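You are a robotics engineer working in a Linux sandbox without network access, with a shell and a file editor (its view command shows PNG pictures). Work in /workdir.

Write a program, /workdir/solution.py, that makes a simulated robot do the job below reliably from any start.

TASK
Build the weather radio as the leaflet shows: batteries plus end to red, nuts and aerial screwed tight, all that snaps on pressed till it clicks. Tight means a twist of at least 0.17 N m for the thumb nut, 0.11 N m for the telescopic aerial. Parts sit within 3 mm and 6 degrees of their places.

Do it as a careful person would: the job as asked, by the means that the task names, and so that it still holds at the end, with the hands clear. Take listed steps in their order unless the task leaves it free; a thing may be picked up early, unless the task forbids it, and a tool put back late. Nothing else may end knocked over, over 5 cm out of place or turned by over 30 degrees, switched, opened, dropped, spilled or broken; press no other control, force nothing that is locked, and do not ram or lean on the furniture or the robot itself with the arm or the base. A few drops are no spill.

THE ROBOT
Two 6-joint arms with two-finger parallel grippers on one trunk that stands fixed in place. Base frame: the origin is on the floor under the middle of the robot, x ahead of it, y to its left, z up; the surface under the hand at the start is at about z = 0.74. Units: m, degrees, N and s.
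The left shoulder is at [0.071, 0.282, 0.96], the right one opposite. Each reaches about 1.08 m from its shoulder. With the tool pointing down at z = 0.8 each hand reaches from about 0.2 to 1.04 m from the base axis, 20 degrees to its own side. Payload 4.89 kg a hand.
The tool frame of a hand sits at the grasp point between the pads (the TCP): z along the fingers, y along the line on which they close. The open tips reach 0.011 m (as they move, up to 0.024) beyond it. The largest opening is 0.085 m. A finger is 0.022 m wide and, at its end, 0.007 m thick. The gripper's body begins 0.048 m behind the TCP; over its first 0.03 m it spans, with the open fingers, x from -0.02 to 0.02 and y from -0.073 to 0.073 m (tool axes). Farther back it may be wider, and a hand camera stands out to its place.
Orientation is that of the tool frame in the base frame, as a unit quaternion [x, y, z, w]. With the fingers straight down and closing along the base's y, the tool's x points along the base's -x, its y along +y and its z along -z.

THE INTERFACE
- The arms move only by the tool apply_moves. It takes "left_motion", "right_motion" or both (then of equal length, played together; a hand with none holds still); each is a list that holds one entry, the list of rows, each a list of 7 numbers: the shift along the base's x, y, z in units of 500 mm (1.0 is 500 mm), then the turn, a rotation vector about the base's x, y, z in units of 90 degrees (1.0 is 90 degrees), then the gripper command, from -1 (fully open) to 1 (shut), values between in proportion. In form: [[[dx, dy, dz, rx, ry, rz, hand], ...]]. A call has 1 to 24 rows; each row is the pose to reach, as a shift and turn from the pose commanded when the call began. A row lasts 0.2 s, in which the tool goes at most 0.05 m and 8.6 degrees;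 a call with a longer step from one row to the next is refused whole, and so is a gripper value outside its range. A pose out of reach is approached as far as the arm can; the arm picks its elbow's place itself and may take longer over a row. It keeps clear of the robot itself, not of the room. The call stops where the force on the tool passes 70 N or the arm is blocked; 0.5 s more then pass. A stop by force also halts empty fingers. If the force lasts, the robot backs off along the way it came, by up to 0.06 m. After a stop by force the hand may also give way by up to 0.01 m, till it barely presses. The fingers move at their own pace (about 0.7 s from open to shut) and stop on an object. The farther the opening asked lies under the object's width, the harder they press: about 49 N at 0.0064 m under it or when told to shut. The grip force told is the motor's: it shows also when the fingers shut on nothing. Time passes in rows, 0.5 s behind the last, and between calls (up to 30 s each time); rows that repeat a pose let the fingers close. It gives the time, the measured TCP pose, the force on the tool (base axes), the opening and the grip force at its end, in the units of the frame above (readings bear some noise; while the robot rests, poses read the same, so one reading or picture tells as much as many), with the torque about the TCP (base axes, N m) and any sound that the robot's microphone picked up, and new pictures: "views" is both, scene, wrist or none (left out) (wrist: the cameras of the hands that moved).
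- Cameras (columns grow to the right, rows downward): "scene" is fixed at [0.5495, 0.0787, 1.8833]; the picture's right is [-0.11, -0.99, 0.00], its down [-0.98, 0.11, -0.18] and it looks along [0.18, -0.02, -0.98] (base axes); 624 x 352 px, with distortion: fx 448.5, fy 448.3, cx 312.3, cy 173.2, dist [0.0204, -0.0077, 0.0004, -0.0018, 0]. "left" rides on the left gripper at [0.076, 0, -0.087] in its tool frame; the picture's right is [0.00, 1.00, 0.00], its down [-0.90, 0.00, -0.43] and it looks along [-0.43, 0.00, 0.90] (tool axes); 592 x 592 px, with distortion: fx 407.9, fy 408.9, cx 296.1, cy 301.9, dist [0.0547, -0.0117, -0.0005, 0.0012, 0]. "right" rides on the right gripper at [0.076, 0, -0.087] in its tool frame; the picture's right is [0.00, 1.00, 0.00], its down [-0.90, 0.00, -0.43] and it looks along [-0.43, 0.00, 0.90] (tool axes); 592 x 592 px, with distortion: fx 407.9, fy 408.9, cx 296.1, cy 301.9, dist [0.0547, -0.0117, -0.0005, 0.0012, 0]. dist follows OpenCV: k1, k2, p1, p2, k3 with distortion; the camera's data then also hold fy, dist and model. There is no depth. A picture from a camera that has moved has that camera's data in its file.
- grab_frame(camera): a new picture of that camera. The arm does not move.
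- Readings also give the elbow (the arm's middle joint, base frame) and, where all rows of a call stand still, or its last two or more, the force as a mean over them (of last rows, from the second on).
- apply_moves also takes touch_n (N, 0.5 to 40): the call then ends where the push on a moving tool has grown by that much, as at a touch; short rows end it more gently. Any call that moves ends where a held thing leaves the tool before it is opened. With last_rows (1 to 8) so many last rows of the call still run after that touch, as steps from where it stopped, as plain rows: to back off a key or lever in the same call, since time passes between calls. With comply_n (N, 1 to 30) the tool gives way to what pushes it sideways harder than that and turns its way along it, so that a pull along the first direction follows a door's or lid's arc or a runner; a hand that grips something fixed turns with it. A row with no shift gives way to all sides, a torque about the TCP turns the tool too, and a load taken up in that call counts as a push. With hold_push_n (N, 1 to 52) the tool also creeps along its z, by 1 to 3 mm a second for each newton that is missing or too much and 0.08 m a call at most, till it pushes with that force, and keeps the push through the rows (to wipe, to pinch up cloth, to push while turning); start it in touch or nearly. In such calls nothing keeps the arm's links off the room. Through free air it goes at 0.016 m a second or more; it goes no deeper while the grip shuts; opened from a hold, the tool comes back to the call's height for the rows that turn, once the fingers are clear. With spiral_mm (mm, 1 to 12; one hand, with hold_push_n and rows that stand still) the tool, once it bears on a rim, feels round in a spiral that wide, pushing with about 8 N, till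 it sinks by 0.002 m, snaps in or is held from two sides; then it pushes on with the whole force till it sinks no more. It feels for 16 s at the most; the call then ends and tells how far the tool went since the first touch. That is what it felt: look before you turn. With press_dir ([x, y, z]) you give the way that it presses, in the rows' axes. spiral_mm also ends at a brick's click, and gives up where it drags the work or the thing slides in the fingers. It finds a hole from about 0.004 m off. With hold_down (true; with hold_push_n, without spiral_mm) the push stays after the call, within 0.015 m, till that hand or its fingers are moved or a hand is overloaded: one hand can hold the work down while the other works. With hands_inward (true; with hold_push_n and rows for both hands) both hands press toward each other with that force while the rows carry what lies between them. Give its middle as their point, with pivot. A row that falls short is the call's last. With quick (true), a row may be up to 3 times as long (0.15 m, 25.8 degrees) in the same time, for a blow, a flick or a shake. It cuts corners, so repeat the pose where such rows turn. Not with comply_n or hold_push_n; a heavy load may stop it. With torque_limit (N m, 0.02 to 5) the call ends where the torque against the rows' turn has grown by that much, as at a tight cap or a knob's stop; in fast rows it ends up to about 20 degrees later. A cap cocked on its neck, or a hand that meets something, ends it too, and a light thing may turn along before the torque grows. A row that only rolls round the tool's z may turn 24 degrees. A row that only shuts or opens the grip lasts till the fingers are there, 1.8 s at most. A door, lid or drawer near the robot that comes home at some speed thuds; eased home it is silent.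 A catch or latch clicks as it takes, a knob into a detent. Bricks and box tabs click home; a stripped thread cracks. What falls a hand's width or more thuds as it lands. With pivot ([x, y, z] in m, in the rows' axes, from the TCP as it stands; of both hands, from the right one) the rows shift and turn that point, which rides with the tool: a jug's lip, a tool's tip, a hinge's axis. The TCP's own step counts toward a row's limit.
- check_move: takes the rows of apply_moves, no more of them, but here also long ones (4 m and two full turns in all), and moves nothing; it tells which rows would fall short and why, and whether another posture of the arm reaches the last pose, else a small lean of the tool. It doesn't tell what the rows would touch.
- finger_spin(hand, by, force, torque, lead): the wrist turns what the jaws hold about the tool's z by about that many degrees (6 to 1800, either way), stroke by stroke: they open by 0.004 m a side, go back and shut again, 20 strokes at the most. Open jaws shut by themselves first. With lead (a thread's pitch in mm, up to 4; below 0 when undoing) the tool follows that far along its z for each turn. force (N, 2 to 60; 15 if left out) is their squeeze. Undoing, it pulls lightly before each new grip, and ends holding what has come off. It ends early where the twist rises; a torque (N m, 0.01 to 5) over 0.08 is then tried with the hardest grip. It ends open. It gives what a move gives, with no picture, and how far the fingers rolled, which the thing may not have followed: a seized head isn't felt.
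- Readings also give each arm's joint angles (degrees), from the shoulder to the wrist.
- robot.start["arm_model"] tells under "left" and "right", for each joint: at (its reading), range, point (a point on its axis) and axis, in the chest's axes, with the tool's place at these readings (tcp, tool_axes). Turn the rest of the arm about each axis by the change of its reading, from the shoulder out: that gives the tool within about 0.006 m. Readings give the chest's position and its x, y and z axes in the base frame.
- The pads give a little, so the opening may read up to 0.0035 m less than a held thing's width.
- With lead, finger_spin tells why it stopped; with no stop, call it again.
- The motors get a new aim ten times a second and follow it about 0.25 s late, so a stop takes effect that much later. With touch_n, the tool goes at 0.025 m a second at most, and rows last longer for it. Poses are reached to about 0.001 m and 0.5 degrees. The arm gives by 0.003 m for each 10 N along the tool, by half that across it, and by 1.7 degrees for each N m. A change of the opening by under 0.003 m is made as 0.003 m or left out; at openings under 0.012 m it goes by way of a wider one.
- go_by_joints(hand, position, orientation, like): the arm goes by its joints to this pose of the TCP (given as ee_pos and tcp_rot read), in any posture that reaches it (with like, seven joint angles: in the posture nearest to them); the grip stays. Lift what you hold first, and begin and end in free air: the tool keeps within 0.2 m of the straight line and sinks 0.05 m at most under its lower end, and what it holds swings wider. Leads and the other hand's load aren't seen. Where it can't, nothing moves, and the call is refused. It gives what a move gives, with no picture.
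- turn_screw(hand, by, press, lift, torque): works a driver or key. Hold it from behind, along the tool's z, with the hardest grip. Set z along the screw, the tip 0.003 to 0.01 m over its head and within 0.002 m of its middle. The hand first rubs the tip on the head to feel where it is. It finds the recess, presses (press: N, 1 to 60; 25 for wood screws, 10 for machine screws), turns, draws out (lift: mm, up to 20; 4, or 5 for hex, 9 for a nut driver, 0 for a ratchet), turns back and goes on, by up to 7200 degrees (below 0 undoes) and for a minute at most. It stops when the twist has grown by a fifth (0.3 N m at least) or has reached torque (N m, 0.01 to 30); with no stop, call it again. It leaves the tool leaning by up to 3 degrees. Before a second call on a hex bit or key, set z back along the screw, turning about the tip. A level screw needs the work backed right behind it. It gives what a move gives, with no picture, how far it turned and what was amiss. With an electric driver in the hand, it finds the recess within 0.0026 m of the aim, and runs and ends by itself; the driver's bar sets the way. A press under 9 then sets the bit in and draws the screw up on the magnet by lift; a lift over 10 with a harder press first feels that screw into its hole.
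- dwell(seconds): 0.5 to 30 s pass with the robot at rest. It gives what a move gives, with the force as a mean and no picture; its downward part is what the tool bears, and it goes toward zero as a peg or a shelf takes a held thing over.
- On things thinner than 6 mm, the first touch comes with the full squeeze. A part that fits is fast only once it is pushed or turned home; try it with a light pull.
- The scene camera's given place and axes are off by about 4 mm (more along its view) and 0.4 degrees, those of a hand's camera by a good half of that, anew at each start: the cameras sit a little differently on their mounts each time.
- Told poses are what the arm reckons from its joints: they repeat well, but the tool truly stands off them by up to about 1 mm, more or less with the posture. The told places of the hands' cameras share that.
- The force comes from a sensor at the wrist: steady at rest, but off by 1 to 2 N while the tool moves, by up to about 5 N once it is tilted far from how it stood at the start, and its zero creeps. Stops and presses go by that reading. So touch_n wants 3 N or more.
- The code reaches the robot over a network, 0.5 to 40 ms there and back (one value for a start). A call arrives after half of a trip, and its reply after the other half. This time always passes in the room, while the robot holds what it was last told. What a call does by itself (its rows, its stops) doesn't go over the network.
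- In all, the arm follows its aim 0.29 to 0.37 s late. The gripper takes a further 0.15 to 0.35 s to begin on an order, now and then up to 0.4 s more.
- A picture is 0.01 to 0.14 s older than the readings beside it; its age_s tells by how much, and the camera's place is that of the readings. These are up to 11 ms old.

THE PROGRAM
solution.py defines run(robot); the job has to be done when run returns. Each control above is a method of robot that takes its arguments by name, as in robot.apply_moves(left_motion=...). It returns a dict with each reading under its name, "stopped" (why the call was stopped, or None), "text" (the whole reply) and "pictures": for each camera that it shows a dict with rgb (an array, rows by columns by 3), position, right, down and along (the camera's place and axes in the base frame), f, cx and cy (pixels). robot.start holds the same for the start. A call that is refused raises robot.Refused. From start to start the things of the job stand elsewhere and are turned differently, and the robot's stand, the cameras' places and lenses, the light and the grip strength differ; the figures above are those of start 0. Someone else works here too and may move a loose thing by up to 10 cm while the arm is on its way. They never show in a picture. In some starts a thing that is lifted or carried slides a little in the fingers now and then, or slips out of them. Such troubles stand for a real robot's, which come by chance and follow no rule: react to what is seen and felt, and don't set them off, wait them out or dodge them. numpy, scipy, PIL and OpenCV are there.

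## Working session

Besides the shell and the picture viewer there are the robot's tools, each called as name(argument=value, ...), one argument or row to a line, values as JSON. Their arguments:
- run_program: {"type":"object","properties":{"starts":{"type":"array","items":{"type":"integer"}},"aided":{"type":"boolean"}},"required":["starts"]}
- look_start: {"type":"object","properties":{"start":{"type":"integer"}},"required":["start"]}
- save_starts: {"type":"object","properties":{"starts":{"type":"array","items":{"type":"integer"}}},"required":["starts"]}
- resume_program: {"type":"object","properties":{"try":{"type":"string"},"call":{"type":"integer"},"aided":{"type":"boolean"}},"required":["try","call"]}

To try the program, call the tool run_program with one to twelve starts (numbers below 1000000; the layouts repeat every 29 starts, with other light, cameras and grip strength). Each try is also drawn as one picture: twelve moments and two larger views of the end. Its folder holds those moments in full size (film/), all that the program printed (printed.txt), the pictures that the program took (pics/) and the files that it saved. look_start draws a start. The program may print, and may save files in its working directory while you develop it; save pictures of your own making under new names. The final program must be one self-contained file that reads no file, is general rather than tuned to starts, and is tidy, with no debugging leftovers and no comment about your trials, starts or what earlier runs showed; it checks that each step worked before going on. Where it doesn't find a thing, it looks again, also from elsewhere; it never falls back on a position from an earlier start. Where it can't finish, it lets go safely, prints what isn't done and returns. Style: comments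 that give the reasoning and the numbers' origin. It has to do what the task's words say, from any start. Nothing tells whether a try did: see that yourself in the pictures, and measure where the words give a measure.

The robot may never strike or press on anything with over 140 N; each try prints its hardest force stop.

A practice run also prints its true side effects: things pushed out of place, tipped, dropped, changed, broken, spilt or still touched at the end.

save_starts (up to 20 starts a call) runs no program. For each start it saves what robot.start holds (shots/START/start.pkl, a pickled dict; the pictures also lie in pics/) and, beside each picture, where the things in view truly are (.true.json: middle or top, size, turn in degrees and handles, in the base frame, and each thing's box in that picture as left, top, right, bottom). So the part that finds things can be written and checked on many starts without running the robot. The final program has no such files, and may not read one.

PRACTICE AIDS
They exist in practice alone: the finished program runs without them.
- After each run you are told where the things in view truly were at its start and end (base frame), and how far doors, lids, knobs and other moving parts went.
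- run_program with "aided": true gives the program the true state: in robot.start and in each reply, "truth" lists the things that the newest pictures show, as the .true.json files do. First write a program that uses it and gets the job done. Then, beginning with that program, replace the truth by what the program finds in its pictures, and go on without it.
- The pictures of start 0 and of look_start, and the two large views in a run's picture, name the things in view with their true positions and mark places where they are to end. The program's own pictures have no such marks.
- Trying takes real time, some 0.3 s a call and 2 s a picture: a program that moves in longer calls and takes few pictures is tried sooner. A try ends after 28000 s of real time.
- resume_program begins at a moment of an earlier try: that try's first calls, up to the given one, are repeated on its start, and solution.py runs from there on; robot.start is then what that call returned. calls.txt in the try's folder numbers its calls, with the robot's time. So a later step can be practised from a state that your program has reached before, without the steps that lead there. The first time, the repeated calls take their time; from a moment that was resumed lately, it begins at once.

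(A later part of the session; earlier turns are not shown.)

View /workdir/runs/042_start5010/pics/792_left.png

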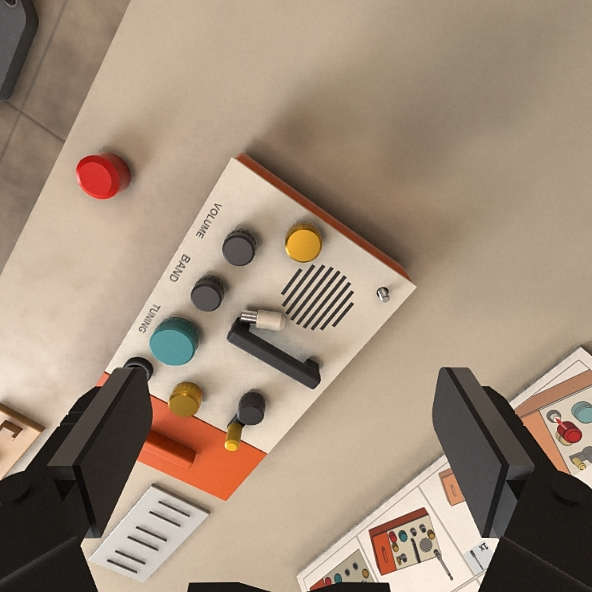

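```bash
cd /workdir; cat src/k_job.py
```

```text
# ---------------------------------------------------------------------------------------------
# Building
# ---------------------------------------------------------------------------------------------

AROUND = np.array([spin(Z, heading) for heading in range(0, 360, 15)])
# Push fits take up to 45 N. A part that slips off an edge under a press lands with twice its force,
# so the hardest press is kept for a part that has been put on anew.
PRESSES = (15, 25, 35, 45, 50)
# The aerial's rod slips in the fingers at about the twist asked for, so its knurled foot is taken from the side.
FOOT_GRIPS = [Grip(mm(0, 0, z) @ tool_turn(0, lean, 180), 0.0176) for z, lean in ((28, 50), (27, 55), (27, 62))]
CORNER = Shape(disc(0, 0, 0, 1, 70, 'top'), spacing=200)                     # the room to clear for a hand
STROKE = 30                                   # degrees
NUDGES = [(0, 0), (-1.2, 0), (1.2, 0), (0, -1.2), (0, 1.2)]       # mm; where to try next if a part meets a rim


class Builder(Looker):
    tried = None                              # the hold that is being worked with

    @property
    def clicked(self):
        return self.sounds[-1:] == ['snap']

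    def part(self, step):
        """The part that is in a step's seat, if any."""
        return next((thing for thing in self.bench.things if thing.seat is step.seat), None)

    def take(self, thing, hold):
        """Looks at the thing from 8 and from 3.5 cm, grips it, and checks its width. The bulb's glass is hard to
        make out from aslant, so that is looked at from above instead."""
        arm, grasp, views, glass = hold.arm, inverse(thing.T) @ hold.tool, [], thing.kind.name == 'bulb'
        if glass:
            self.confirm(thing, self.look_around(thing.middle, 0.2))
        arm.asked, self.tried = hold.opening, hold
        self.travel(arm, backed(thing.T @ grasp, LOOK))
        for distance in (0.035, 0):
            if not glass:
                views.append(self.look(arm))
                self.confirm(thing, views)
            if not arm.move(backed(thing.T @ grasp, distance), 0.006, touch_n=6):
                raise Mishap(f'the fingers met something on their way to the {thing.kind.name}')
        arm.set_fingers(0)
        if not -hold.grip.play < arm.opening - hold.grip.width < 0.0025:
            raise Mishap(f'the {thing.kind.name} is not in the fingers as planned')
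        # The arm misses its aim by some tenths of a millimetre. Across the pads the jaws make up for that.
        miss = inverse(arm.T) @ thing.T @ grasp
        arm.in_hand = pose(miss[:3, 3] * (1, 0, 1)) @ spin(Y, turn_between(UPRIGHT, miss)[1]) @ inverse(hold.grip.tool)
        arm.load, arm.hold = thing, hold._replace(tool=arm.T)

    def pick(self, thing, hold):
        arm = hold.arm
        self.take(thing, hold)
        self.note_load(arm, self.look(arm))
        arm.move(raised(arm.T, LIFT), 0.008)

    def put_down(self, hold):
        arm, thing, self.tried = hold.arm, hold.arm.load, hold
        place = hold.tool @ inverse(hold.grip.tool)
        self.travel(arm, raised(hold.tool, LIFT))
        self.follow_load(arm, self.look(arm))
        tool = place @ inverse(arm.in_hand)
        arm.move(raised(tool, LIFT))
        arm.feel(raised(tool, -0.004))
        if arm.T[2, 3] - tool[2, 3] > 0.005:
            raise Mishap(f'something lies where the {arm.load.kind.name} was to be put')
        arm.let_go(hold.opening)
        thing.T, thing.stuck = place, False

    def put_aside(self, arm):
        """Puts the load on a free spot, or else back where it lay."""
        thing = arm.load
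        holds = [best_hold(self.bench, arm, thing, T, arm.hold.grip) for T in self.bench.spots(thing, thing.middle)]
        self.put_down(min(holds + [arm.hold._replace(cost=9)], key=lambda hold: hold.cost))

    def carry_over(self, thing, legs):
        take, _, put = legs[0]
        self.pick(thing, take)
        self.put_down(put)

    def clear(self, things, keep_free):
        """Moves the first of some parts that a hand can get at away from some bodies."""
        for thing in things:
            if legs := plan(self.bench, self.arms, thing, self.bench.spots(thing, keep_free[-1][1][:3, 3], keep_free)):
                return self.carry_over(thing, legs)
        self.free(things[0])

    def slide_chassis(self, step):
        """Nuts and aerial can only be screwed with the fingers straight down, which the arms can't do far out.
        So the chassis is first brought to where that serves for all seats; later only if it has been moved."""
        bench, chassis, steps = self.bench, self.chassis, STEPS[STEPS.index(step):]
        needs = (steps, 0.006) if step is STEPS[0] else ([step], 0.003 if step.twist else -0.02)
        for _ in range(10):
            if within_reach(self.arms, [chassis.T], *needs)[0]:
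                return
            way, blocking = plan_chassis(bench, self.arms, steps)
            if way is None:
                raise Mishap('there is no place within reach for the chassis')
            if blocking:
                self.clear(sorted(blocking, key=lambda thing: thing.shape.radius), [(chassis.shape, T) for T in way])
                continue
            legs = plan(bench, self.arms, chassis, way[-1:])
            if not legs:
                raise Mishap('the chassis can not be gripped')
            take, _, put = legs[0]
            self.take(chassis, take)
            take.arm.move(way[-1] @ take.grip.tool, 0.01)
            take.arm.let_go(put.opening)
            bench.place_radio(chassis.T)
            self.follow_radio([self.look(take.arm)])
        raise Mishap('the chassis is still out of reach')

    def lower(self, arm, tool, step, feel_round):
        """Feels a part into its seat and pushes it home. Returns how much too high it ends."""
        def high():
            return arm.T[2, 3] - tool[2, 3]

        def sink(force):
            before = np.inf
            while before - high() > MM and high() > -MM and not self.clicked:
                before = high()
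                arm.push(force)

        arm.move(raised(tool, HOVER))
        rest = arm.force
        if step.lips:
            # A battery has 2 mm of play between its contacts. Over 14 mm high, one end is on top of them,
            # and a push would swing it in the fingers.
            for shift in (0, 1.2, -1.2, 2.4, -2.4, 3.6, -3.6, 0):
                aim = pose(shift * MM * self.chassis.T[:3, 0]) @ tool
                if high() < HOVER - 0.005:
                    arm.follow([raised(arm.T, 0.005), raised(aim, high() + 0.005)])
                if not arm.feel(raised(aim, -0.003)) or high() < 0.014:
                    break
        elif arm.move(raised(tool, 0.016), 0.006, touch_n=6):
            arm.feel(raised(tool, -0.003))
        if step.push:
            sink(6)
            if (feel_round and not step.lips or high() > step.slack + step.lips) and not self.clicked:
                arm.push(8, spiral_mm=3 + 2 * feel_round)
                sink(step.push)
            elif step.push > 6:
                sink(step.push)
        arm.ease(rest)
        return high()

    def insert(self, thing, step, hold):
        """A part that can be pushed finds its seat by feeling round; the bulb is tried at a few places instead.
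        One that has been pushed, or that sank clearly deeper than before, is granted 2 mm more of slack."""
        arm, chassis, self.tried, rims = hold.arm, self.chassis, hold, []
        seat = inverse(chassis.T) @ hold.tool @ inverse(hold.grip.tool)
        for retry, nudge in enumerate(NUDGES[:2] if step.push else NUDGES):
            self.travel(arm, raised(chassis.T @ seat @ inverse(arm.in_hand), HOVER))
            view = self.look(arm)
            if thing.kind.name != 'bulb':                 # the fingers hide most of it
                self.follow_load(arm, view)
            if thing.kind.name != 'panel':                # it hides the chassis
                self.follow_radio([view])
            tool = mm(*nudge, 0) @ chassis.T @ seat @ inverse(arm.in_hand)
            high = self.lower(arm, tool, step, bool(retry or thing.stuck))
            granted = step.push > 0 or any(0.0018 < rim - high < 0.005 for rim in rims)
            if self.clicked or high < step.slack + 0.002 * granted:
                arm.let_go(hold.opening)
                thing.seat, thing.stuck = step.seat, False
                thing.proud = step.above * (step.push > 0 and not self.clicked)
                if not step.push:                         # it drops the rest of the way
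                    thing.T = raised(thing.T, -step.above)
                return
            rims.append(high)
            arm.move(raised(arm.T, HOVER), 0.01)
        self.radio_in_doubt = True
        self.put_aside(arm)
        if thing.fallen and thing.kind.hollow:            # it may well have its hole on top
            thing.T = thing.T @ pose(2 * thing.shape.middle) @ FLIPPED
        raise Mishap(f'the {thing.kind.name} does not go into its place')

    def inspect(self, thing, step, arm):
        """Checks that a part has stayed in its seat; presses and screws will tell more by touch. Feeling round
        can drag the radio along, so that is fitted too. If one picture leaves a doubt, two more are taken."""
        def seated(views):
            if len(views) > 1 or thing.kind.name != 'panel':
                self.refit(self.chassis, views, DRIFT)
            near = neighbours(self.bench.bodies(thing), thing.shape, thing.T)
            T, share = fit(views, thing.shape, thing.T, ASKEW / 2, near)
            return share > 0.2 and (step.top or step.twist or step.holds(inverse(self.chassis.T) @ T))

        if not (seated([self.look(arm)]) or seated(self.look_around(thing.middle))):
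            self.give_up_seat(thing, 'is not in its place')
        self.bench.place_radio(self.chassis.T)

    @staticmethod
    def give_up_seat(thing, why):
        thing.seat, thing.lost, thing.fallen = None, True, True
        raise Mishap(f'the {thing.kind.name} {why}')

    def hold_upright(self, thing, grips, gaps=GAPS):
        """The best hold on a seated part by one of the grips, which may be turned to any heading."""
        headings = inverse(pose(turn=thing.T[:3, :3])) @ AROUND
        hold = min((best_hold(self.bench, arm, thing, thing.T, grip, symmetries=headings, gaps=gaps)
                    for arm in self.arms for grip in grips),
                   key=lambda hold: hold.cost + 0.5 * np.linalg.norm((hold.arm.T - thing.T)[:2, 3]))
        if hold.cost == np.inf:
            raise Mishap(f'no hand can get at the {thing.kind.name}')
        return hold

    def approach(self, thing, hold):
        """Brings the hand close to a hold on a seated part, and returns that hold's pose as now seen."""
        grasp = inverse(thing.T) @ hold.tool
        hold.arm.asked, self.tried = hold.opening, hold
        self.travel(hold.arm, backed(hold.tool, HOVER))
        self.follow_radio([self.look(hold.arm)])
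        return thing.T @ grasp

    def touch_top(self, thing, top, above=0.008):
        """Sets the shut fingertips on a part, feeling their way from so far above. Returns the arm, its force
        in free air, and the part's height above where it should be."""
        tips = [Grip(mm(0, 0, top) @ raised(backed(tool_turn(0, lean, 180), tip_reach(0)), above), 0, cost)
                for lean, cost in ((0, 0), (12, 1))]      # leaning tips reach farther, but bear on one corner
        hold = self.hold_upright(thing, tips, gaps={0: 0})
        arm, tool = hold.arm, self.approach(thing, hold)
        arm.move(raised(tool, 0.004), 0.01)
        rest = arm.force
        if not arm.feel(raised(tool, -above - 0.008)):
            self.give_up_seat(thing, 'is not in its place')
        return arm, rest, arm.T[2, 3] - tool[2, 3] + above

    def press(self, thing, step):
        arm, rest, high = self.touch_top(thing, step.top)
        on_rim = high > step.slack + step.lips + 0.0035   # there it is never pressed hard
        for force in PRESSES[:1 if on_rim else 4 + thing.stubborn]:
            if not self.clicked:
                arm.push(force)
        arm.ease(rest)
        arm.move(backed(arm.T, LOOK), 0.02)
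        if not self.clicked:
            thing.seat, thing.stuck, thing.stubborn = None, True, True
            thing.T = raised(self.chassis.T @ step.seat, high)
            if high > 0.003 or thing.shape.radius > SMALL:
                thing.T, share = fit_tipped(self.look_closely(thing), self.bench, thing)
                thing.lost = thing.fallen = not share > PRESENT
            raise Mishap(f'the {thing.kind.name} does not click')
        thing.proud = 0.0

    def spin_down(self, thing, torque, turns):
        """Twirls a part down its thread from above; True if the twist rose to the torque within so many turns."""
        hold = self.hold_upright(thing, thing.kind.grips[:1])
        arm, tool = hold.arm, self.approach(thing, hold)
        if not arm.move(tool, 0.006, touch_n=6):
            raise Mishap(f'the fingers met something on their way to the {thing.kind.name}')
        for _ in range(turns):
            turns -= arm.twirl(min(1440, int(360 * turns)), torque) / 360
            if arm.stopped or turns < 0.3:
                break
        tight = 'rose to the torque' in arm.stopped
        arm.let_go(hold.opening)
        return tight

    def tighten_foot(self, thing, torque):
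        """Turns the aerial clockwise by its foot, stroke by stroke, till two strokes running end at the torque."""
        strokes = [[best_hold(self.bench, arm, thing, thing.T, grip, symmetries=(heading @ spin(Z, -turn))[None])
                    for turn in (0, STROKE / 2, STROKE)]
                   for arm in self.arms for grip in FOOT_GRIPS for heading in AROUND]
        holds = min(strokes, key=lambda holds: sum(hold.cost for hold in holds))
        if any(hold.cost == np.inf for hold in holds):
            raise Mishap('no hand can get at the foot of the aerial')
        arm, tool, stops = holds[0].arm, self.approach(thing, holds[0]), 0
        for _ in range(15):
            if not arm.move(tool, 0.006, touch_n=8):
                raise Mishap('the fingers met something on their way to the aerial')
            arm.set_fingers(0)
            way = [twisted(arm.T, np.radians([0, 0, 0, 0, 0, -turn]), tool[:3, 3]) for turn in range(2, STROKE + 1, 2)]
            stops = 0 if arm.follow(way, torque_limit=torque) else stops + 1
            arm.set_fingers(holds[0].opening)
            if stops == 2:
                break
        arm.let_go(holds[0].opening)
        return stops == 2

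    def screw(self, thing, step):
        """The twist aimed at lies well above the one asked for, as the wrist's reading is noisy."""
        if thing.kind.name == 'aerial':
            self.spin_down(thing, 0.07, 5)
            tight = self.tighten_foot(thing, step.twist + 0.1)
        else:
            tight = self.spin_down(thing, step.twist + 0.05, 8)
        if not tight:
            self.give_up_seat(thing, 'does not get tight')
        thing.proud = 0.0
        self.bench.place_radio(self.chassis.T)
        arm, _, high = self.touch_top(thing, thing.shape.high[2] / MM, 0.012)
        arm.move(backed(arm.T, HOVER), 0.02)
        if high > 0.003:
            raise Mishap(f'the {thing.kind.name} is tight before it is down')

    def free(self, thing):
        """Gets a part out of a corner where no proper grip has room: takes it anyhow, or clears a neighbour away."""
        bench, corner = self.bench, [(CORNER, pose(thing.middle))]
        near = [other for other in bench.movable() if neighbours([(other.shape, other.T)], thing.shape, thing.T)]
        for loose in sorted(near, key=lambda other: np.linalg.norm(other.middle - thing.middle)):
            proper = loose.kind
            for kind in [proper, lump(loose)][loose is thing:1 + (loose.shape.radius < SMALL)]:
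                loose.kind = kind
                legs = plan(bench, self.arms, loose, bench.spots(loose, loose.middle, corner))
                loose.kind = proper
                if legs:
                    return self.carry_over(loose, legs)
        self.recheck(self.look_around(thing.middle))
        thing.stuck = False                               # if it can't be lifted from its seat, it is pressed again
        raise Mishap(f'no hand can bring the {thing.kind.name} to its place')

    def place(self, step):
        """Brings the handiest part of a kind into its seat, changing grips on the way where that is needed."""
        for _ in range(6):
            things = self.loose(step.kind)
            for thing in things:
                if step.holds(inverse(self.chassis.T) @ thing.T) and not thing.stuck:         # it fell right into place
                    thing.seat, thing.proud = step.seat, step.above * (step.push > 0)
                    return
            plans = [(plan_seating(self.bench, self.arms, thing, step), thing) for thing in things]
            plans = [(legs, thing) for legs, thing in plans if legs]
            if not plans:
                self.free(things[0])
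                continue
            legs, thing = min(plans, key=lambda p: sum(take.cost + put.cost + HANDLING for take, _, put in p[0]))
            if len(legs) > 1:
                self.carry_over(thing, legs)
            else:
                take, _, put = legs[0]
                self.pick(thing, take)
                self.insert(thing, step, put)
                return self.inspect(thing, step, put.arm)
        raise Mishap(f'the {step.kind.name} does not come to lie as it can be fitted')

    def work(self, step):
        """Does what is still missing of a step."""
        if not self.part(step):
            self.slide_chassis(step)
            self.place(step)
        thing = self.part(step)
        if step.top and not self.clicked:
            self.press(thing, step)
        if step.twist:
            self.screw(thing, step)
        if step.kind.name in ('panel', 'lid'):            # from now on the radio is known by their edges
            self.bench.things.remove(thing)
            shape = self.chassis.shape = self.chassis.shape.joined(thing.shape, step.seat[:3, 3])
            self.chassis.kind = Kind('chassis', shape, HANDLE_GRIPS)
        self.sounds.clear()

    def recover(self):
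        """Frees the hands: a load is put down, and empty fingers open a little and draw back."""
        for arm in self.arms:
            if arm.load and arm.load.seat is None:
                self.put_aside(arm)
            elif arm.load or arm.T[2, 3] < TABLE + 0.1:
                arm.let_go(max(arm.asked, arm.opening + 0.008 * (arm.opening > 0.002)))
        if self.radio_in_doubt:
            self.relocate_radio()
        self.seek_lost()

    def attempt(self, action, *arguments):
        """Tries an action till it works, some times; False if it doesn't."""
        for retry in range(12):
            try:
                if retry:
                    self.recover()
                action(*arguments)
                return True
            except Exception as mishap:                   # whatever went wrong, the hands must get free
                print(f'Trouble: {mishap}.')
                self.bench.jinxed += [self.tried] if self.tried else []
                self.tried = None
        return False

    def leave(self):
        """A load for which no free spot could be reached is lowered onto whatever is under it."""
        for arm in self.arms:
            if arm.load:
                arm.feel(raised(arm.T, TABLE - arm.T[2, 3]))
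                arm.let_go(arm.hold.opening)
            self.park(arm)


def run(robot):
    builder, left = Builder(robot), list(STEPS)
    if builder.attempt(builder.take_stock):
        while left and builder.attempt(builder.work, left[0]):
            left.pop(0)
    if left:
        builder.attempt(builder.recover)
    builder.attempt(builder.leave)
    print('Not done: ' + ', '.join(step.kind.name for step in left) if left else 'The radio is built.')
```

```bash
cd /workdir; cat src/f_kinds.py src/i_plan.py
```

```text
# ---------------------------------------------------------------------------------------------
# Kinds of things, and the ways to hold them
# ---------------------------------------------------------------------------------------------

UPRIGHT, LYING, FLIPPED = np.eye(4), spin(Y, 90), spin(X, 180)
ON_EDGE = {side: spin(Y, 10) @ spin(X, 90 * side) for side in (1, -1)}        # the crank, on its hub and handle
ON_RIM = spin(Y, 62)                          # the loudspeaker, on the edges of its magnet and its rim
ROUND, BOTH_WAYS, ACROSS = 24, (0, 180), (90, -90)
LEANS = (0, 15, -15, 30, -30, 45, -42)        # above 0 the camera is on top; underneath it soon meets the top

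# The tool's pose in the thing's frame, how much worse the grip is than the best one for that thing, and by how much
# the opening may read less than the width; the pads give by up to 3.5 mm.
Grip = collections.namedtuple('Grip', 'tool width cost play', defaults=[0, 0.005])


def grips(at, width, below, headings=(0,), leans=LEANS, rest=UPRIGHT, cost=0):
    """Grips on a resting thing that close across each heading, on a point and a width in mm. The pads reach
    below that point by so much. They are 22 mm wide, so the more they lean, the more it is their corner that holds."""
    found = []
    for heading, lean in itertools.product(headings, leans):
        a = np.radians(lean)
        tip = mm(11 * np.sign(lean) * (np.cos(a) - 1 + abs(lean) / 45), 0, 11 * abs(np.sin(a)) - below)
        tool = pose(carry(rest, np.multiply(at, MM))) @ spin(Z, heading) @ tip @ tool_turn(0, lean, 180)
        found.append(Grip(inverse(rest) @ backed(tool, tip_reach(width * MM)), width * MM, cost))
    return found


def tipping(z, width, leans=(52, -38)):
    """Grips that serve a part both on end and on its side, with the middle of the fingertips on its axis at a height
    (mm). The hand leans by 52 degrees with its camera on top, and so by 38 with the camera underneath."""
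    return [Grip(backed(mm(0, 0, z) @ tool_turn(0, lean, 180), tip_reach(width * MM)), width * MM) for lean in leans]


class Kind:
    """fold: how many turns about its own z leave it alike. rests: how it can lie on the top, the usual way first.
    twins: poses in its own frame in which it looks much the same, without being so."""

    def __init__(self, name, shape, grips=(), fold=1, rests=(UPRIGHT,), twins=(), reversible=False, count=1,
                 hollow=False):
        self.name, self.shape, self.grips = name, shape, grips
        self.twins, self.count, self.hollow = twins, count, hollow
        self.symmetries = np.array([spin(Z, 360 * k / fold) @ flip for k in range(fold)
                                    for flip in (UPRIGHT, FLIPPED)[:1 + reversible]])
        self.rests = [pose(-carry(R, shape.middle) * (1, 1, 0) - carry(R, shape.corners)[..., 2].min() * Z) @ R
                      for R in rests]

    def headings(self, rest, step):
        """The turns about the vertical in which a rest looks different."""
        fold = ((rest @ self.symmetries @ inverse(rest))[:, 2, 2] > 0.999).sum()
        return np.arange(0, 360 / fold - 1e-6, max(step, 15 * (fold > 4)))


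def squat(name, shape, z, width, below, count=1):
    """A short round part with a blind hole underneath. It stands upright at first, but can fall any way up.
    A leaning finger's corner reaches 8.7 mm lower than the middle of its tip."""
    height = shape.high[2] / MM
    ways = grips((0, 0, z), width, below) + tipping(10, width) + tipping(height - 10, width, (142, -128))
    for across, headings, rest in ((width, BOTH_WAYS, LYING), (height, ACROSS, LYING), (width, (0,), FLIPPED)):
        ways += grips((0, 0, height / 2), across, 5, headings, (0, 15, 30, -30), rest, 0.3)
    return Kind(name, shape, ways, ROUND, [UPRIGHT, LYING, FLIPPED], count=count, hollow=True)


def lump(thing):
    """A small thing as a kind that is taken by its middle from any side, and leaning as far as the top allows.
    It may turn as the jaws shut, so such grips serve to get it out of a corner, but not to fit it."""
    shape, rest, ways = thing.shape, pose(turn=thing.T[:3, :3]), []
    for heading in range(0, 360, 10):
        turned = spin(Z, -heading) @ rest
        x, y, z = carry(turned, shape.wire - shape.middle).T / MM
        y = y[np.abs(x) <= max(11, np.abs(x).min())]      # what comes between the pads
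        at = shape.middle / MM + (y.min() + y.max()) / 2 * turned[1, :3]
        ways += grips(at, min(np.ptp(y), 80), min(4, -z.min() - 2), (heading,), LEANS + (52, -48), rest)
    widest = min(0.07, 1.5 * min(grip.width for grip in ways))
    ways = [grip._replace(play=0.45 * grip.width) for grip in ways if grip.width < widest]
    return Kind(thing.kind.name, shape, ways, rests=[rest])


WALL_GRIPS = [grip for s in (-1, 1) for at, headings in (
    *[((x, s * 78.5, 36), BOTH_WAYS) for x in (-50, -10, 30)], *[((s * 138.5, y, 36), ACROSS) for y in (-22, 22)])
    for grip in grips(at, 3, 10, headings, (0, 15))]
HANDLE_GRIPS = grips((-38, 22, 64.5), 12, 9, ACROSS)         # on the chassis, once the panel is on

# Large and striking things come first: what they explain can't be taken for a smaller thing.
KINDS = {kind.name: kind for kind in (
    Kind('chassis', CHASSIS, WALL_GRIPS),
    # Held the first way round, the panel lets the camera see past its edge.
    Kind('panel', PANEL, grips((-38, 3, 22.5), 12, 9, (90,)) + grips((-38, 3, 22.5), 12, 9, (-90,), cost=0.8)),
    Kind('lid', LID, grips((0, 0, 17), 10, 5.7, (90,)) + grips((0, 0, 17), 50, 5.7, cost=0.2)
         + [grip for y in (55, -55) for grip in grips((0, y, 7), 75, 5, (90,), cost=1)], 2),
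    Kind('stand', STAND),
    Kind('tray', TRAY, fold=2),
    Kind('tuner board', BOARD, grips((-4, 0, 13), 18, 6.5, BOTH_WAYS + ACROSS)
         + grips((46, 0, 13), 28, 6.5, BOTH_WAYS)),
    Kind('loudspeaker', SPEAKER, grips((0, 0, 27), 53.6, 9.3), ROUND, [UPRIGHT, ON_RIM]),
    Kind('dynamo', DYNAMO, grips((0, 0, 16), 40, 6.5) + tipping(10, 40)
         + grips((0, 0, 12), 40, 3, BOTH_WAYS, (0, 15), LYING), 4, [UPRIGHT, LYING]),
    Kind('ferrite rod', ROD, grips((0, 0, 0), 15.5, 5, rest=LYING)
         + grips((0, 0, 0), 66, 5, (90,), rest=LYING, cost=0.4), ROUND, [LYING], reversible=True),
    Kind('battery', BATTERY, grips((0, 0, 0), 25, 6.2, BOTH_WAYS, rest=LYING)
         + grips((0, 0, 0), 50, 9, ACROSS, rest=LYING, cost=0.4), ROUND, [LYING, UPRIGHT, FLIPPED], [FLIPPED], count=3),
    squat('tuning knob', TUNING_KNOB, 9, 33.6, 6),
    squat('cap', CAP, 17, 29.5, 6),
    Kind('crank', CRANK, grips((0, 0, 9.5), 22, 6, BOTH_WAYS, (0, 15, -15)) + [
        grip for side, rest in ON_EDGE.items()
        for grip in grips((11.2, 1.9 * side, 17), 43.5, 9, ACROSS, rest=rest)
        + grips((0, 0, 8.2), 16.5, 7, BOTH_WAYS, rest=rest)], rests=[*ON_EDGE.values(), UPRIGHT]),
    squat('thumb nut', NUT, 8.5, 24.8, 5.2, count=2),
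    squat('small knob', SMALL_KNOB, 9, 22, 6, count=2),
    Kind('aerial', AERIAL, grips((0, 0, 95), 8, 11, leans=(0, 15, 30)) + tipping(15, 17.6)
         + grips((0, 0, 20), 17.6, 5, BOTH_WAYS, (0, 15), LYING)
         + [grip for z in (50, 75) for grip in grips((0, 0, z), 8, 3.5, BOTH_WAYS, (0, 15), LYING, z / 100)],
         ROUND, [UPRIGHT, LYING]),
    # Taken near its tip and leaning towards its base, the lying bulb can be turned upright in the same grip.
    Kind('bulb', BULB, grips((0, 0, 29.5), 13.6, 6, leans=(-23, -45), rest=LYING)
         + grips((0, 0, 20), 13.6, 5, BOTH_WAYS, rest=LYING)
         + grips((0, 0, 16.7), 33.5, 5.5, ACROSS, rest=LYING, cost=0.6)
         + grips((0, 0, 27), 13.6, 5, leans=(0, 15, 30), cost=0.3), ROUND, [LYING, UPRIGHT], [mm(0, 0, 41) @ FLIPPED]))}


class Thing:
    def __init__(self, kind, T):
        self.kind, self.shape, self.T = kind, kind.shape, T
        self.seat = None                      # its pose in the chassis, once it is there
        self.proud = 0.0                      # how far it has still to be pressed or screwed down
        self.faint = False                    # it was found with so little merit that it may be something else
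        self.lost = False                     # it isn't where it was last seen
        self.fallen = False                   # it has fallen once, so it may lie anywhere and any way up
        self.stuck = False                    # it lies on its seat, but has to be lifted and put on anew
        self.stubborn = False                 # it has once been pressed in vain

    @property
    def middle(self):
        return carry(self.T, self.shape.middle)


class Step:
    """A part's way into the chassis.

    seat: its pose there in the end.
    above: how far over the seat it is let go (mm), as a thread or a catch holds it up.
    slack: if it stops higher still by more than this (mm), it bears on a rim.
    lips: by how much more springy clips may hold it up (mm).
    push: the force to seat it with while it is in the grip (N).
    top: for a part that snaps on, the height on it to press on (mm).
    twist: for a part that is screwed, how tight the task wants it (N m).
    steepest: how far the hand may lean (degrees).
    """

    def __init__(self, name, seat, above=0.0, slack=1.5, lips=0.0, push=6, top=None, twist=None, steepest=20):
        self.kind, self.seat, self.above, self.slack, self.push = KINDS[name], seat, above * MM, slack * MM, push
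        self.lips, self.top, self.twist, self.steepest = lips * MM, top, twist, steepest

    def holds(self, T):
        """Whether a part at this pose in the chassis is in the seat; a round one's own turn is known to 7.5 degrees."""
        shift = carry(T, self.kind.shape.middle) - carry(self.seat, self.kind.shape.middle)
        turn = min(np.linalg.norm(turn_between(self.seat @ alike, T)) for alike in self.kind.symmetries)
        highest = self.above + self.slack + self.lips + 0.0015
        return np.linalg.norm(shift[:2]) < 0.003 and -0.004 < shift[2] < highest and turn < 9


# The leaflet's order. The batteries' own z is their plus end; it goes to the red contacts at the chassis' +x.
STEPS = [
    Step('dynamo', mm(*DYNAMO_AT, 6)),
    Step('loudspeaker', mm(-90, 25, 6)),
    Step('tuner board', mm(-48, -46, 18)),
    Step('ferrite rod', mm(-34.3, 34, 26.5) @ spin(Z, 90) @ LYING),
    *[Step('battery', mm(102.7, y, 26.7) @ LYING, slack=4, lips=5, push=22, top=12.8) for y in CELL_ROWS],
    Step('panel', mm(0, 0, 42), slack=2),
    Step('lid', mm(101.9, 0, 37), 1, push=20, top=24, steepest=35),
    *[Step('thumb nut', mm(*at, 46), 5.8, twist=0.17) for at in NUT_STUDS],
    Step('tuning knob', mm(*SHAFTS[2], 48), 1, top=17),
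    *[Step('small knob', mm(*at, 48), 1, top=17) for at in SHAFTS[:2]],
    Step('crank', mm(*DYNAMO_AT, 48), 1, top=17),
    Step('bulb', mm(*LAMP, 30), 9, push=0, top=33.5, steepest=70),
    Step('cap', mm(*LAMP, 45), 1, top=26),
    Step('aerial', mm(*AERIAL_STUD, 46), 3.3, twist=0.11, steepest=55)]


# ---------------------------------------------------------------------------------------------
# Planning grips and ways
# ---------------------------------------------------------------------------------------------

GAPS = {0.022: 0, 0.014: 0.08, 0.008: 0.14, 0.004: 0.5}     # how much wider than a thing to open, at what cost
LIFT, STEEPEST = 0.03, 70                     # a part is first lifted straight up so far; a hand leans so far at most
HANDLING = 1.5                                # the cost of one more pick, in the units of strain()

Hold = collections.namedtuple('Hold', 'cost arm grip tool opening')


def strain(arm, tools, lift, steepest):
    """How awkward tool poses are (inf: the hand can't come to them, or can't lift from them). Fingers straight down
    cost nothing, a lean of 40 degrees costs 1, and so do pads that stand 12 degrees out of level."""
    joints, spare = arm.solve(tools)
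    for other in (raised(tools, lift), backed(tools, LOOK)):
        spare = np.minimum(spare, arm.solve(other)[1])
    lean = np.degrees(np.arccos(np.clip(-tools[..., 2, 2], -1, 1)))
    tilt = np.degrees(np.arcsin(np.clip(tools[..., 2, 1], -1, 1)))
    cost = (lean / 40) ** 2 + (tilt / 12) ** 2 + (joints[..., 5] / 5) ** 4 + 0.3 * np.exp(-np.abs(spare) / 0.008)
    cost += 5 * np.minimum(tools[..., 1, 3] * arm.out, 0) ** 2               # the other arm's side is its own
    return np.where((spare > 0.003) & (lean < steepest) & (np.abs(tilt) < 20), cost, np.inf)


def tightness(bench, arm, thing, T, tool, width, gaps=GAPS):
    """How tight it is for a hand that comes along its fingers and shuts them on a thing at a pose, as a cost
    (inf: there is no room), and how far the fingers are best opened."""
    best = (np.inf, None)
    shut = arm.spheres(tool, width)
    if (shut[:, 2] - shut[:, 3]).min() > TABLE + 0.5 * MM and bench.room(shut, thing).min() > 0.5 * MM:
        for gap, cost in gaps.items():
            opening = min(width + gap, FULL_OPENING)
            if cost < best[0]:
                coming = np.repeat(arm.spheres(tool, opening)[None], 5, 0)
                coming[..., :3] -= np.outer(np.linspace(0, 1, 5) ** 1.5 * LOOK, tool[:3, 2])[:, None]
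                room = bench.room(coming, thing).min()
                own = (thing.shape.distance(carry(inverse(T), coming[0, :, :3])) - coming[0, :, 3]).min()
                if min(room, own) > 0.5 * MM:
                    best = min(best, (cost + 0.6 * max(0, 1 - room / 0.008), opening))
    return best


def best_hold(bench, arm, thing, T, grip, lift=LIFT, steepest=STEEPEST, symmetries=None, gaps=GAPS):
    """The best of the alike ways for an arm to have a grip on a thing at a pose; it costs inf if there is none."""
    tools = T @ (thing.kind.symmetries if symmetries is None else symmetries) @ grip.tool
    costs = strain(arm, tools, lift, steepest) + grip.cost
    for hold in bench.jinxed:                 # what has failed once is likely to fail again
        costs += (hold.arm is arm) * (np.abs((tools - hold.tool) * (1, 1, 1, 30)).max((1, 2)) < 0.2)
    best = Hold(np.inf, arm, grip, None, None)
    for i in np.argsort(costs):
        if costs[i] < best.cost:
            cost, opening = tightness(bench, arm, thing, T, tools[i], grip.width, gaps)
            if costs[i] + cost < best.cost:
                best = Hold(costs[i] + cost, arm, grip, tools[i], opening)
    return best


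def plan(bench, arms, thing, goals, spots=(), lift=LIFT, steepest=STEEPEST):
    """The cheapest way to bring a thing to one of the goals, if need be by way of spots where it changes hands
    or grips: a list of (hold to take it, pose to bring it to, hold there), or None. It is a shortest path
    between poses and grips; only the links on the best path so far are checked for room."""
    poses = [thing.T, *goals, *spots]
    limits = np.array([(LIFT, STEEPEST)] + [(lift, steepest)] * len(goals) + [(LIFT, STEEPEST)] * len(spots))
    ways = list(itertools.product(arms, thing.kind.grips))
    alike = np.array(poses)[:, None] @ thing.kind.symmetries
    costs = np.array([strain(arm, alike @ grip.tool, LIFT, limits[:, 1:]).min(1) + grip.cost for arm, grip in ways]).T
    holds, n = {}, len(poses)
    while goals:
        graph = np.full((n + len(ways),) * 2, np.inf)
        graph[:n, n:] = costs + HANDLING / 2
        total, before = csgraph.dijkstra(csgraph.csgraph_from_dense(graph, null_value=np.inf), directed=False,
                                         indices=0, return_predecessors=True)
        path = [1 + int(total[1:1 + len(goals)].argmin())]
        if total[path[0]] == np.inf:
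            return None
        while path[0]:
            path.insert(0, before[path[0]])
        links = [(min(pair), max(pair) - n) for pair in zip(path, path[1:])]
        unchecked = [link for link in links if link not in holds]
        if not unchecked:
            return [(holds[take], poses[put[0]], holds[put]) for take, put in zip(links[::2], links[1::2])]
        for p, w in unchecked:
            holds[p, w] = best_hold(bench, ways[w][0], thing, poses[p], ways[w][1], *limits[p])
            costs[p, w] = holds[p, w].cost
    return None


def plan_seating(bench, arms, thing, step):
    """Looks for spots only if no single grip does it at a low cost."""
    seat = raised(bench.one('chassis').T @ step.seat, step.above)
    legs = plan(bench, arms, thing, [seat], (), HOVER, step.steepest)
    if legs and legs[0][0].cost + legs[0][2].cost < HANDLING:
        return legs
    return plan(bench, arms, thing, [seat], bench.spots(thing, seat[:3, 3]), HOVER, step.steepest)


def route(bench, arm, goal):
    """Ways that lead the hand and its load to a pose, each to be ended before the next: the lowest arch
    that keeps 15 mm from everything (4 at a pinch), or near its ends as much as these allow. None if there is none."""
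    def spheres(T):
        load = carry(T @ arm.in_hand, arm.load.shape.block) if arm.load else np.zeros((0, 3))
        return np.r_[arm.spheres(T, max(arm.opening, arm.asked)), np.c_[load, np.zeros(len(load))]]

    def over(T, level):
        """The pose lifted till its lowest point is on a level, and drawn in as far as the arm's reach asks."""
        lowest = (spheres(T)[:, 2] - spheres(T)[:, 3]).min()
        T, inward = raised(T, max(0, level - lowest)), pose(0.005 * unit((arm.base - T[:3, 3]) * (1, 1, 0)))
        for _ in range(40):
            if arm.reaches(T):
                break
            T = inward @ T
        return T

    # A thing may have been moved since it was last seen, so longer ways keep above all loose parts.
    far = np.linalg.norm(goal[:2, 3] - arm.T[:2, 3]) > 0.05
    levels = TABLE + np.array([0, 0.06, 0.08, 0.1, 0.13, 0.16, 0.2, 0.25, 0.3])[int(far):]
    for margin, level in itertools.product((0.015, 0.004), levels):
        stops = [arm.T, over(arm.T, level), over(goal, level), goal]
        if not all(arm.reaches(T, 0) for T in stops[1:]):
            continue
        ways = [arm.sweep(A, B) for A, B in zip(stops, stops[1:]) if not np.allclose(A, B, atol=1e-5)]
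        rows = np.array([spheres(T) for T in [arm.T] + sum(ways, [])])
        rows = np.concatenate([np.linspace(a, b, 4, endpoint=False) for a, b in zip(rows, rows[1:])] + [rows[-1:]])
        room = np.minimum(bench.room(rows, arm.load), rows[..., 2] - rows[..., 3] - TABLE)
        needed = np.min([room[end] + 0.15 * np.linalg.norm((rows - rows[end])[..., :2], axis=2) for end in (0, -1)], 0)
        if (room >= np.minimum(margin, np.minimum(0.6 * needed, needed) - MM)).all():
            return ways
    return None


def within_reach(arms, chassis, steps, spare):
    """Whether the seats of steps can be worked on from straight above, for each of some poses of the chassis."""
    tcp = np.array([step.seat[:3, 3] + (step.kind.grips[0].tool[2, 3] * step.seat[2, 2] + step.above + LOOK) * Z
                    for step in steps])
    tools = np.tile(FINGERS_DOWN, (len(chassis), len(tcp), 1, 1))
    tools[..., :3, 3] = np.array([carry(T, tcp) for T in chassis])
    return np.any([arm.reaches(tools, spare) for arm in arms], 0).all(1)


def plan_chassis(bench, arms, steps):
    """The nearest place within reach to slide the chassis to: its poses on the way, and the parts in that way."""
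    chassis = bench.one('chassis')
    twists = np.array([(-x, y, 0, 0, 0, np.radians(turn)) for x in np.arange(0, 0.25, 0.01)
                       for y in np.arange(-0.2, 0.21, 0.02) for turn in (0, -12, 12, -24, 24, -45, 45)])
    effort = np.linalg.norm(twists * (1, 1, 0, 0, 0, 0.2), axis=1)
    places = [twisted(chassis.T, twist, chassis.middle) for twist in twists]
    good = within_reach(arms, places, steps, 0.007)
    effort += 0.06 * ~within_reach(arms, places, steps, 0.013)               # pushes can shift it by some millimetres
    loose = [thing for thing in bench.movable() if thing.kind.name != 'aerial']
    free = bench.on_top & (bench.clutter[0] > 0.012) & ~ndimage.binary_dilation(
        bench.footprint(bench.bodies(*bench.radio(), *loose)), iterations=2)
    # The fingers need 2 cm between a part and the chassis' wall.
    margins = [ndimage.distance_transform_edt(~bench.footprint([(thing.shape, thing.T)])) * bench.grid.cell < 0.02
               for thing in loose]
    under = bench.footprint([(chassis.shape, chassis.T)])
    best = (np.inf, None, None)
    for i in np.argsort(effort):
        if good[i] and effort[i] < best[0]:
            way = [twisted(chassis.T, twists[i] * s, chassis.middle) for s in np.linspace(0, 1, 5)]
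            swept = bench.footprint([(chassis.shape, T) for T in way]) & ~under
            blocking = [thing for thing, margin in zip(loose, margins) if (margin & swept).any()]
            cost = effort[i] + sum(0.05 + 25 * thing.shape.radius ** 2 for thing in blocking)
            if cost < best[0] and free[swept].all():
                best = (cost, way, blocking)
    return best[1:]
```

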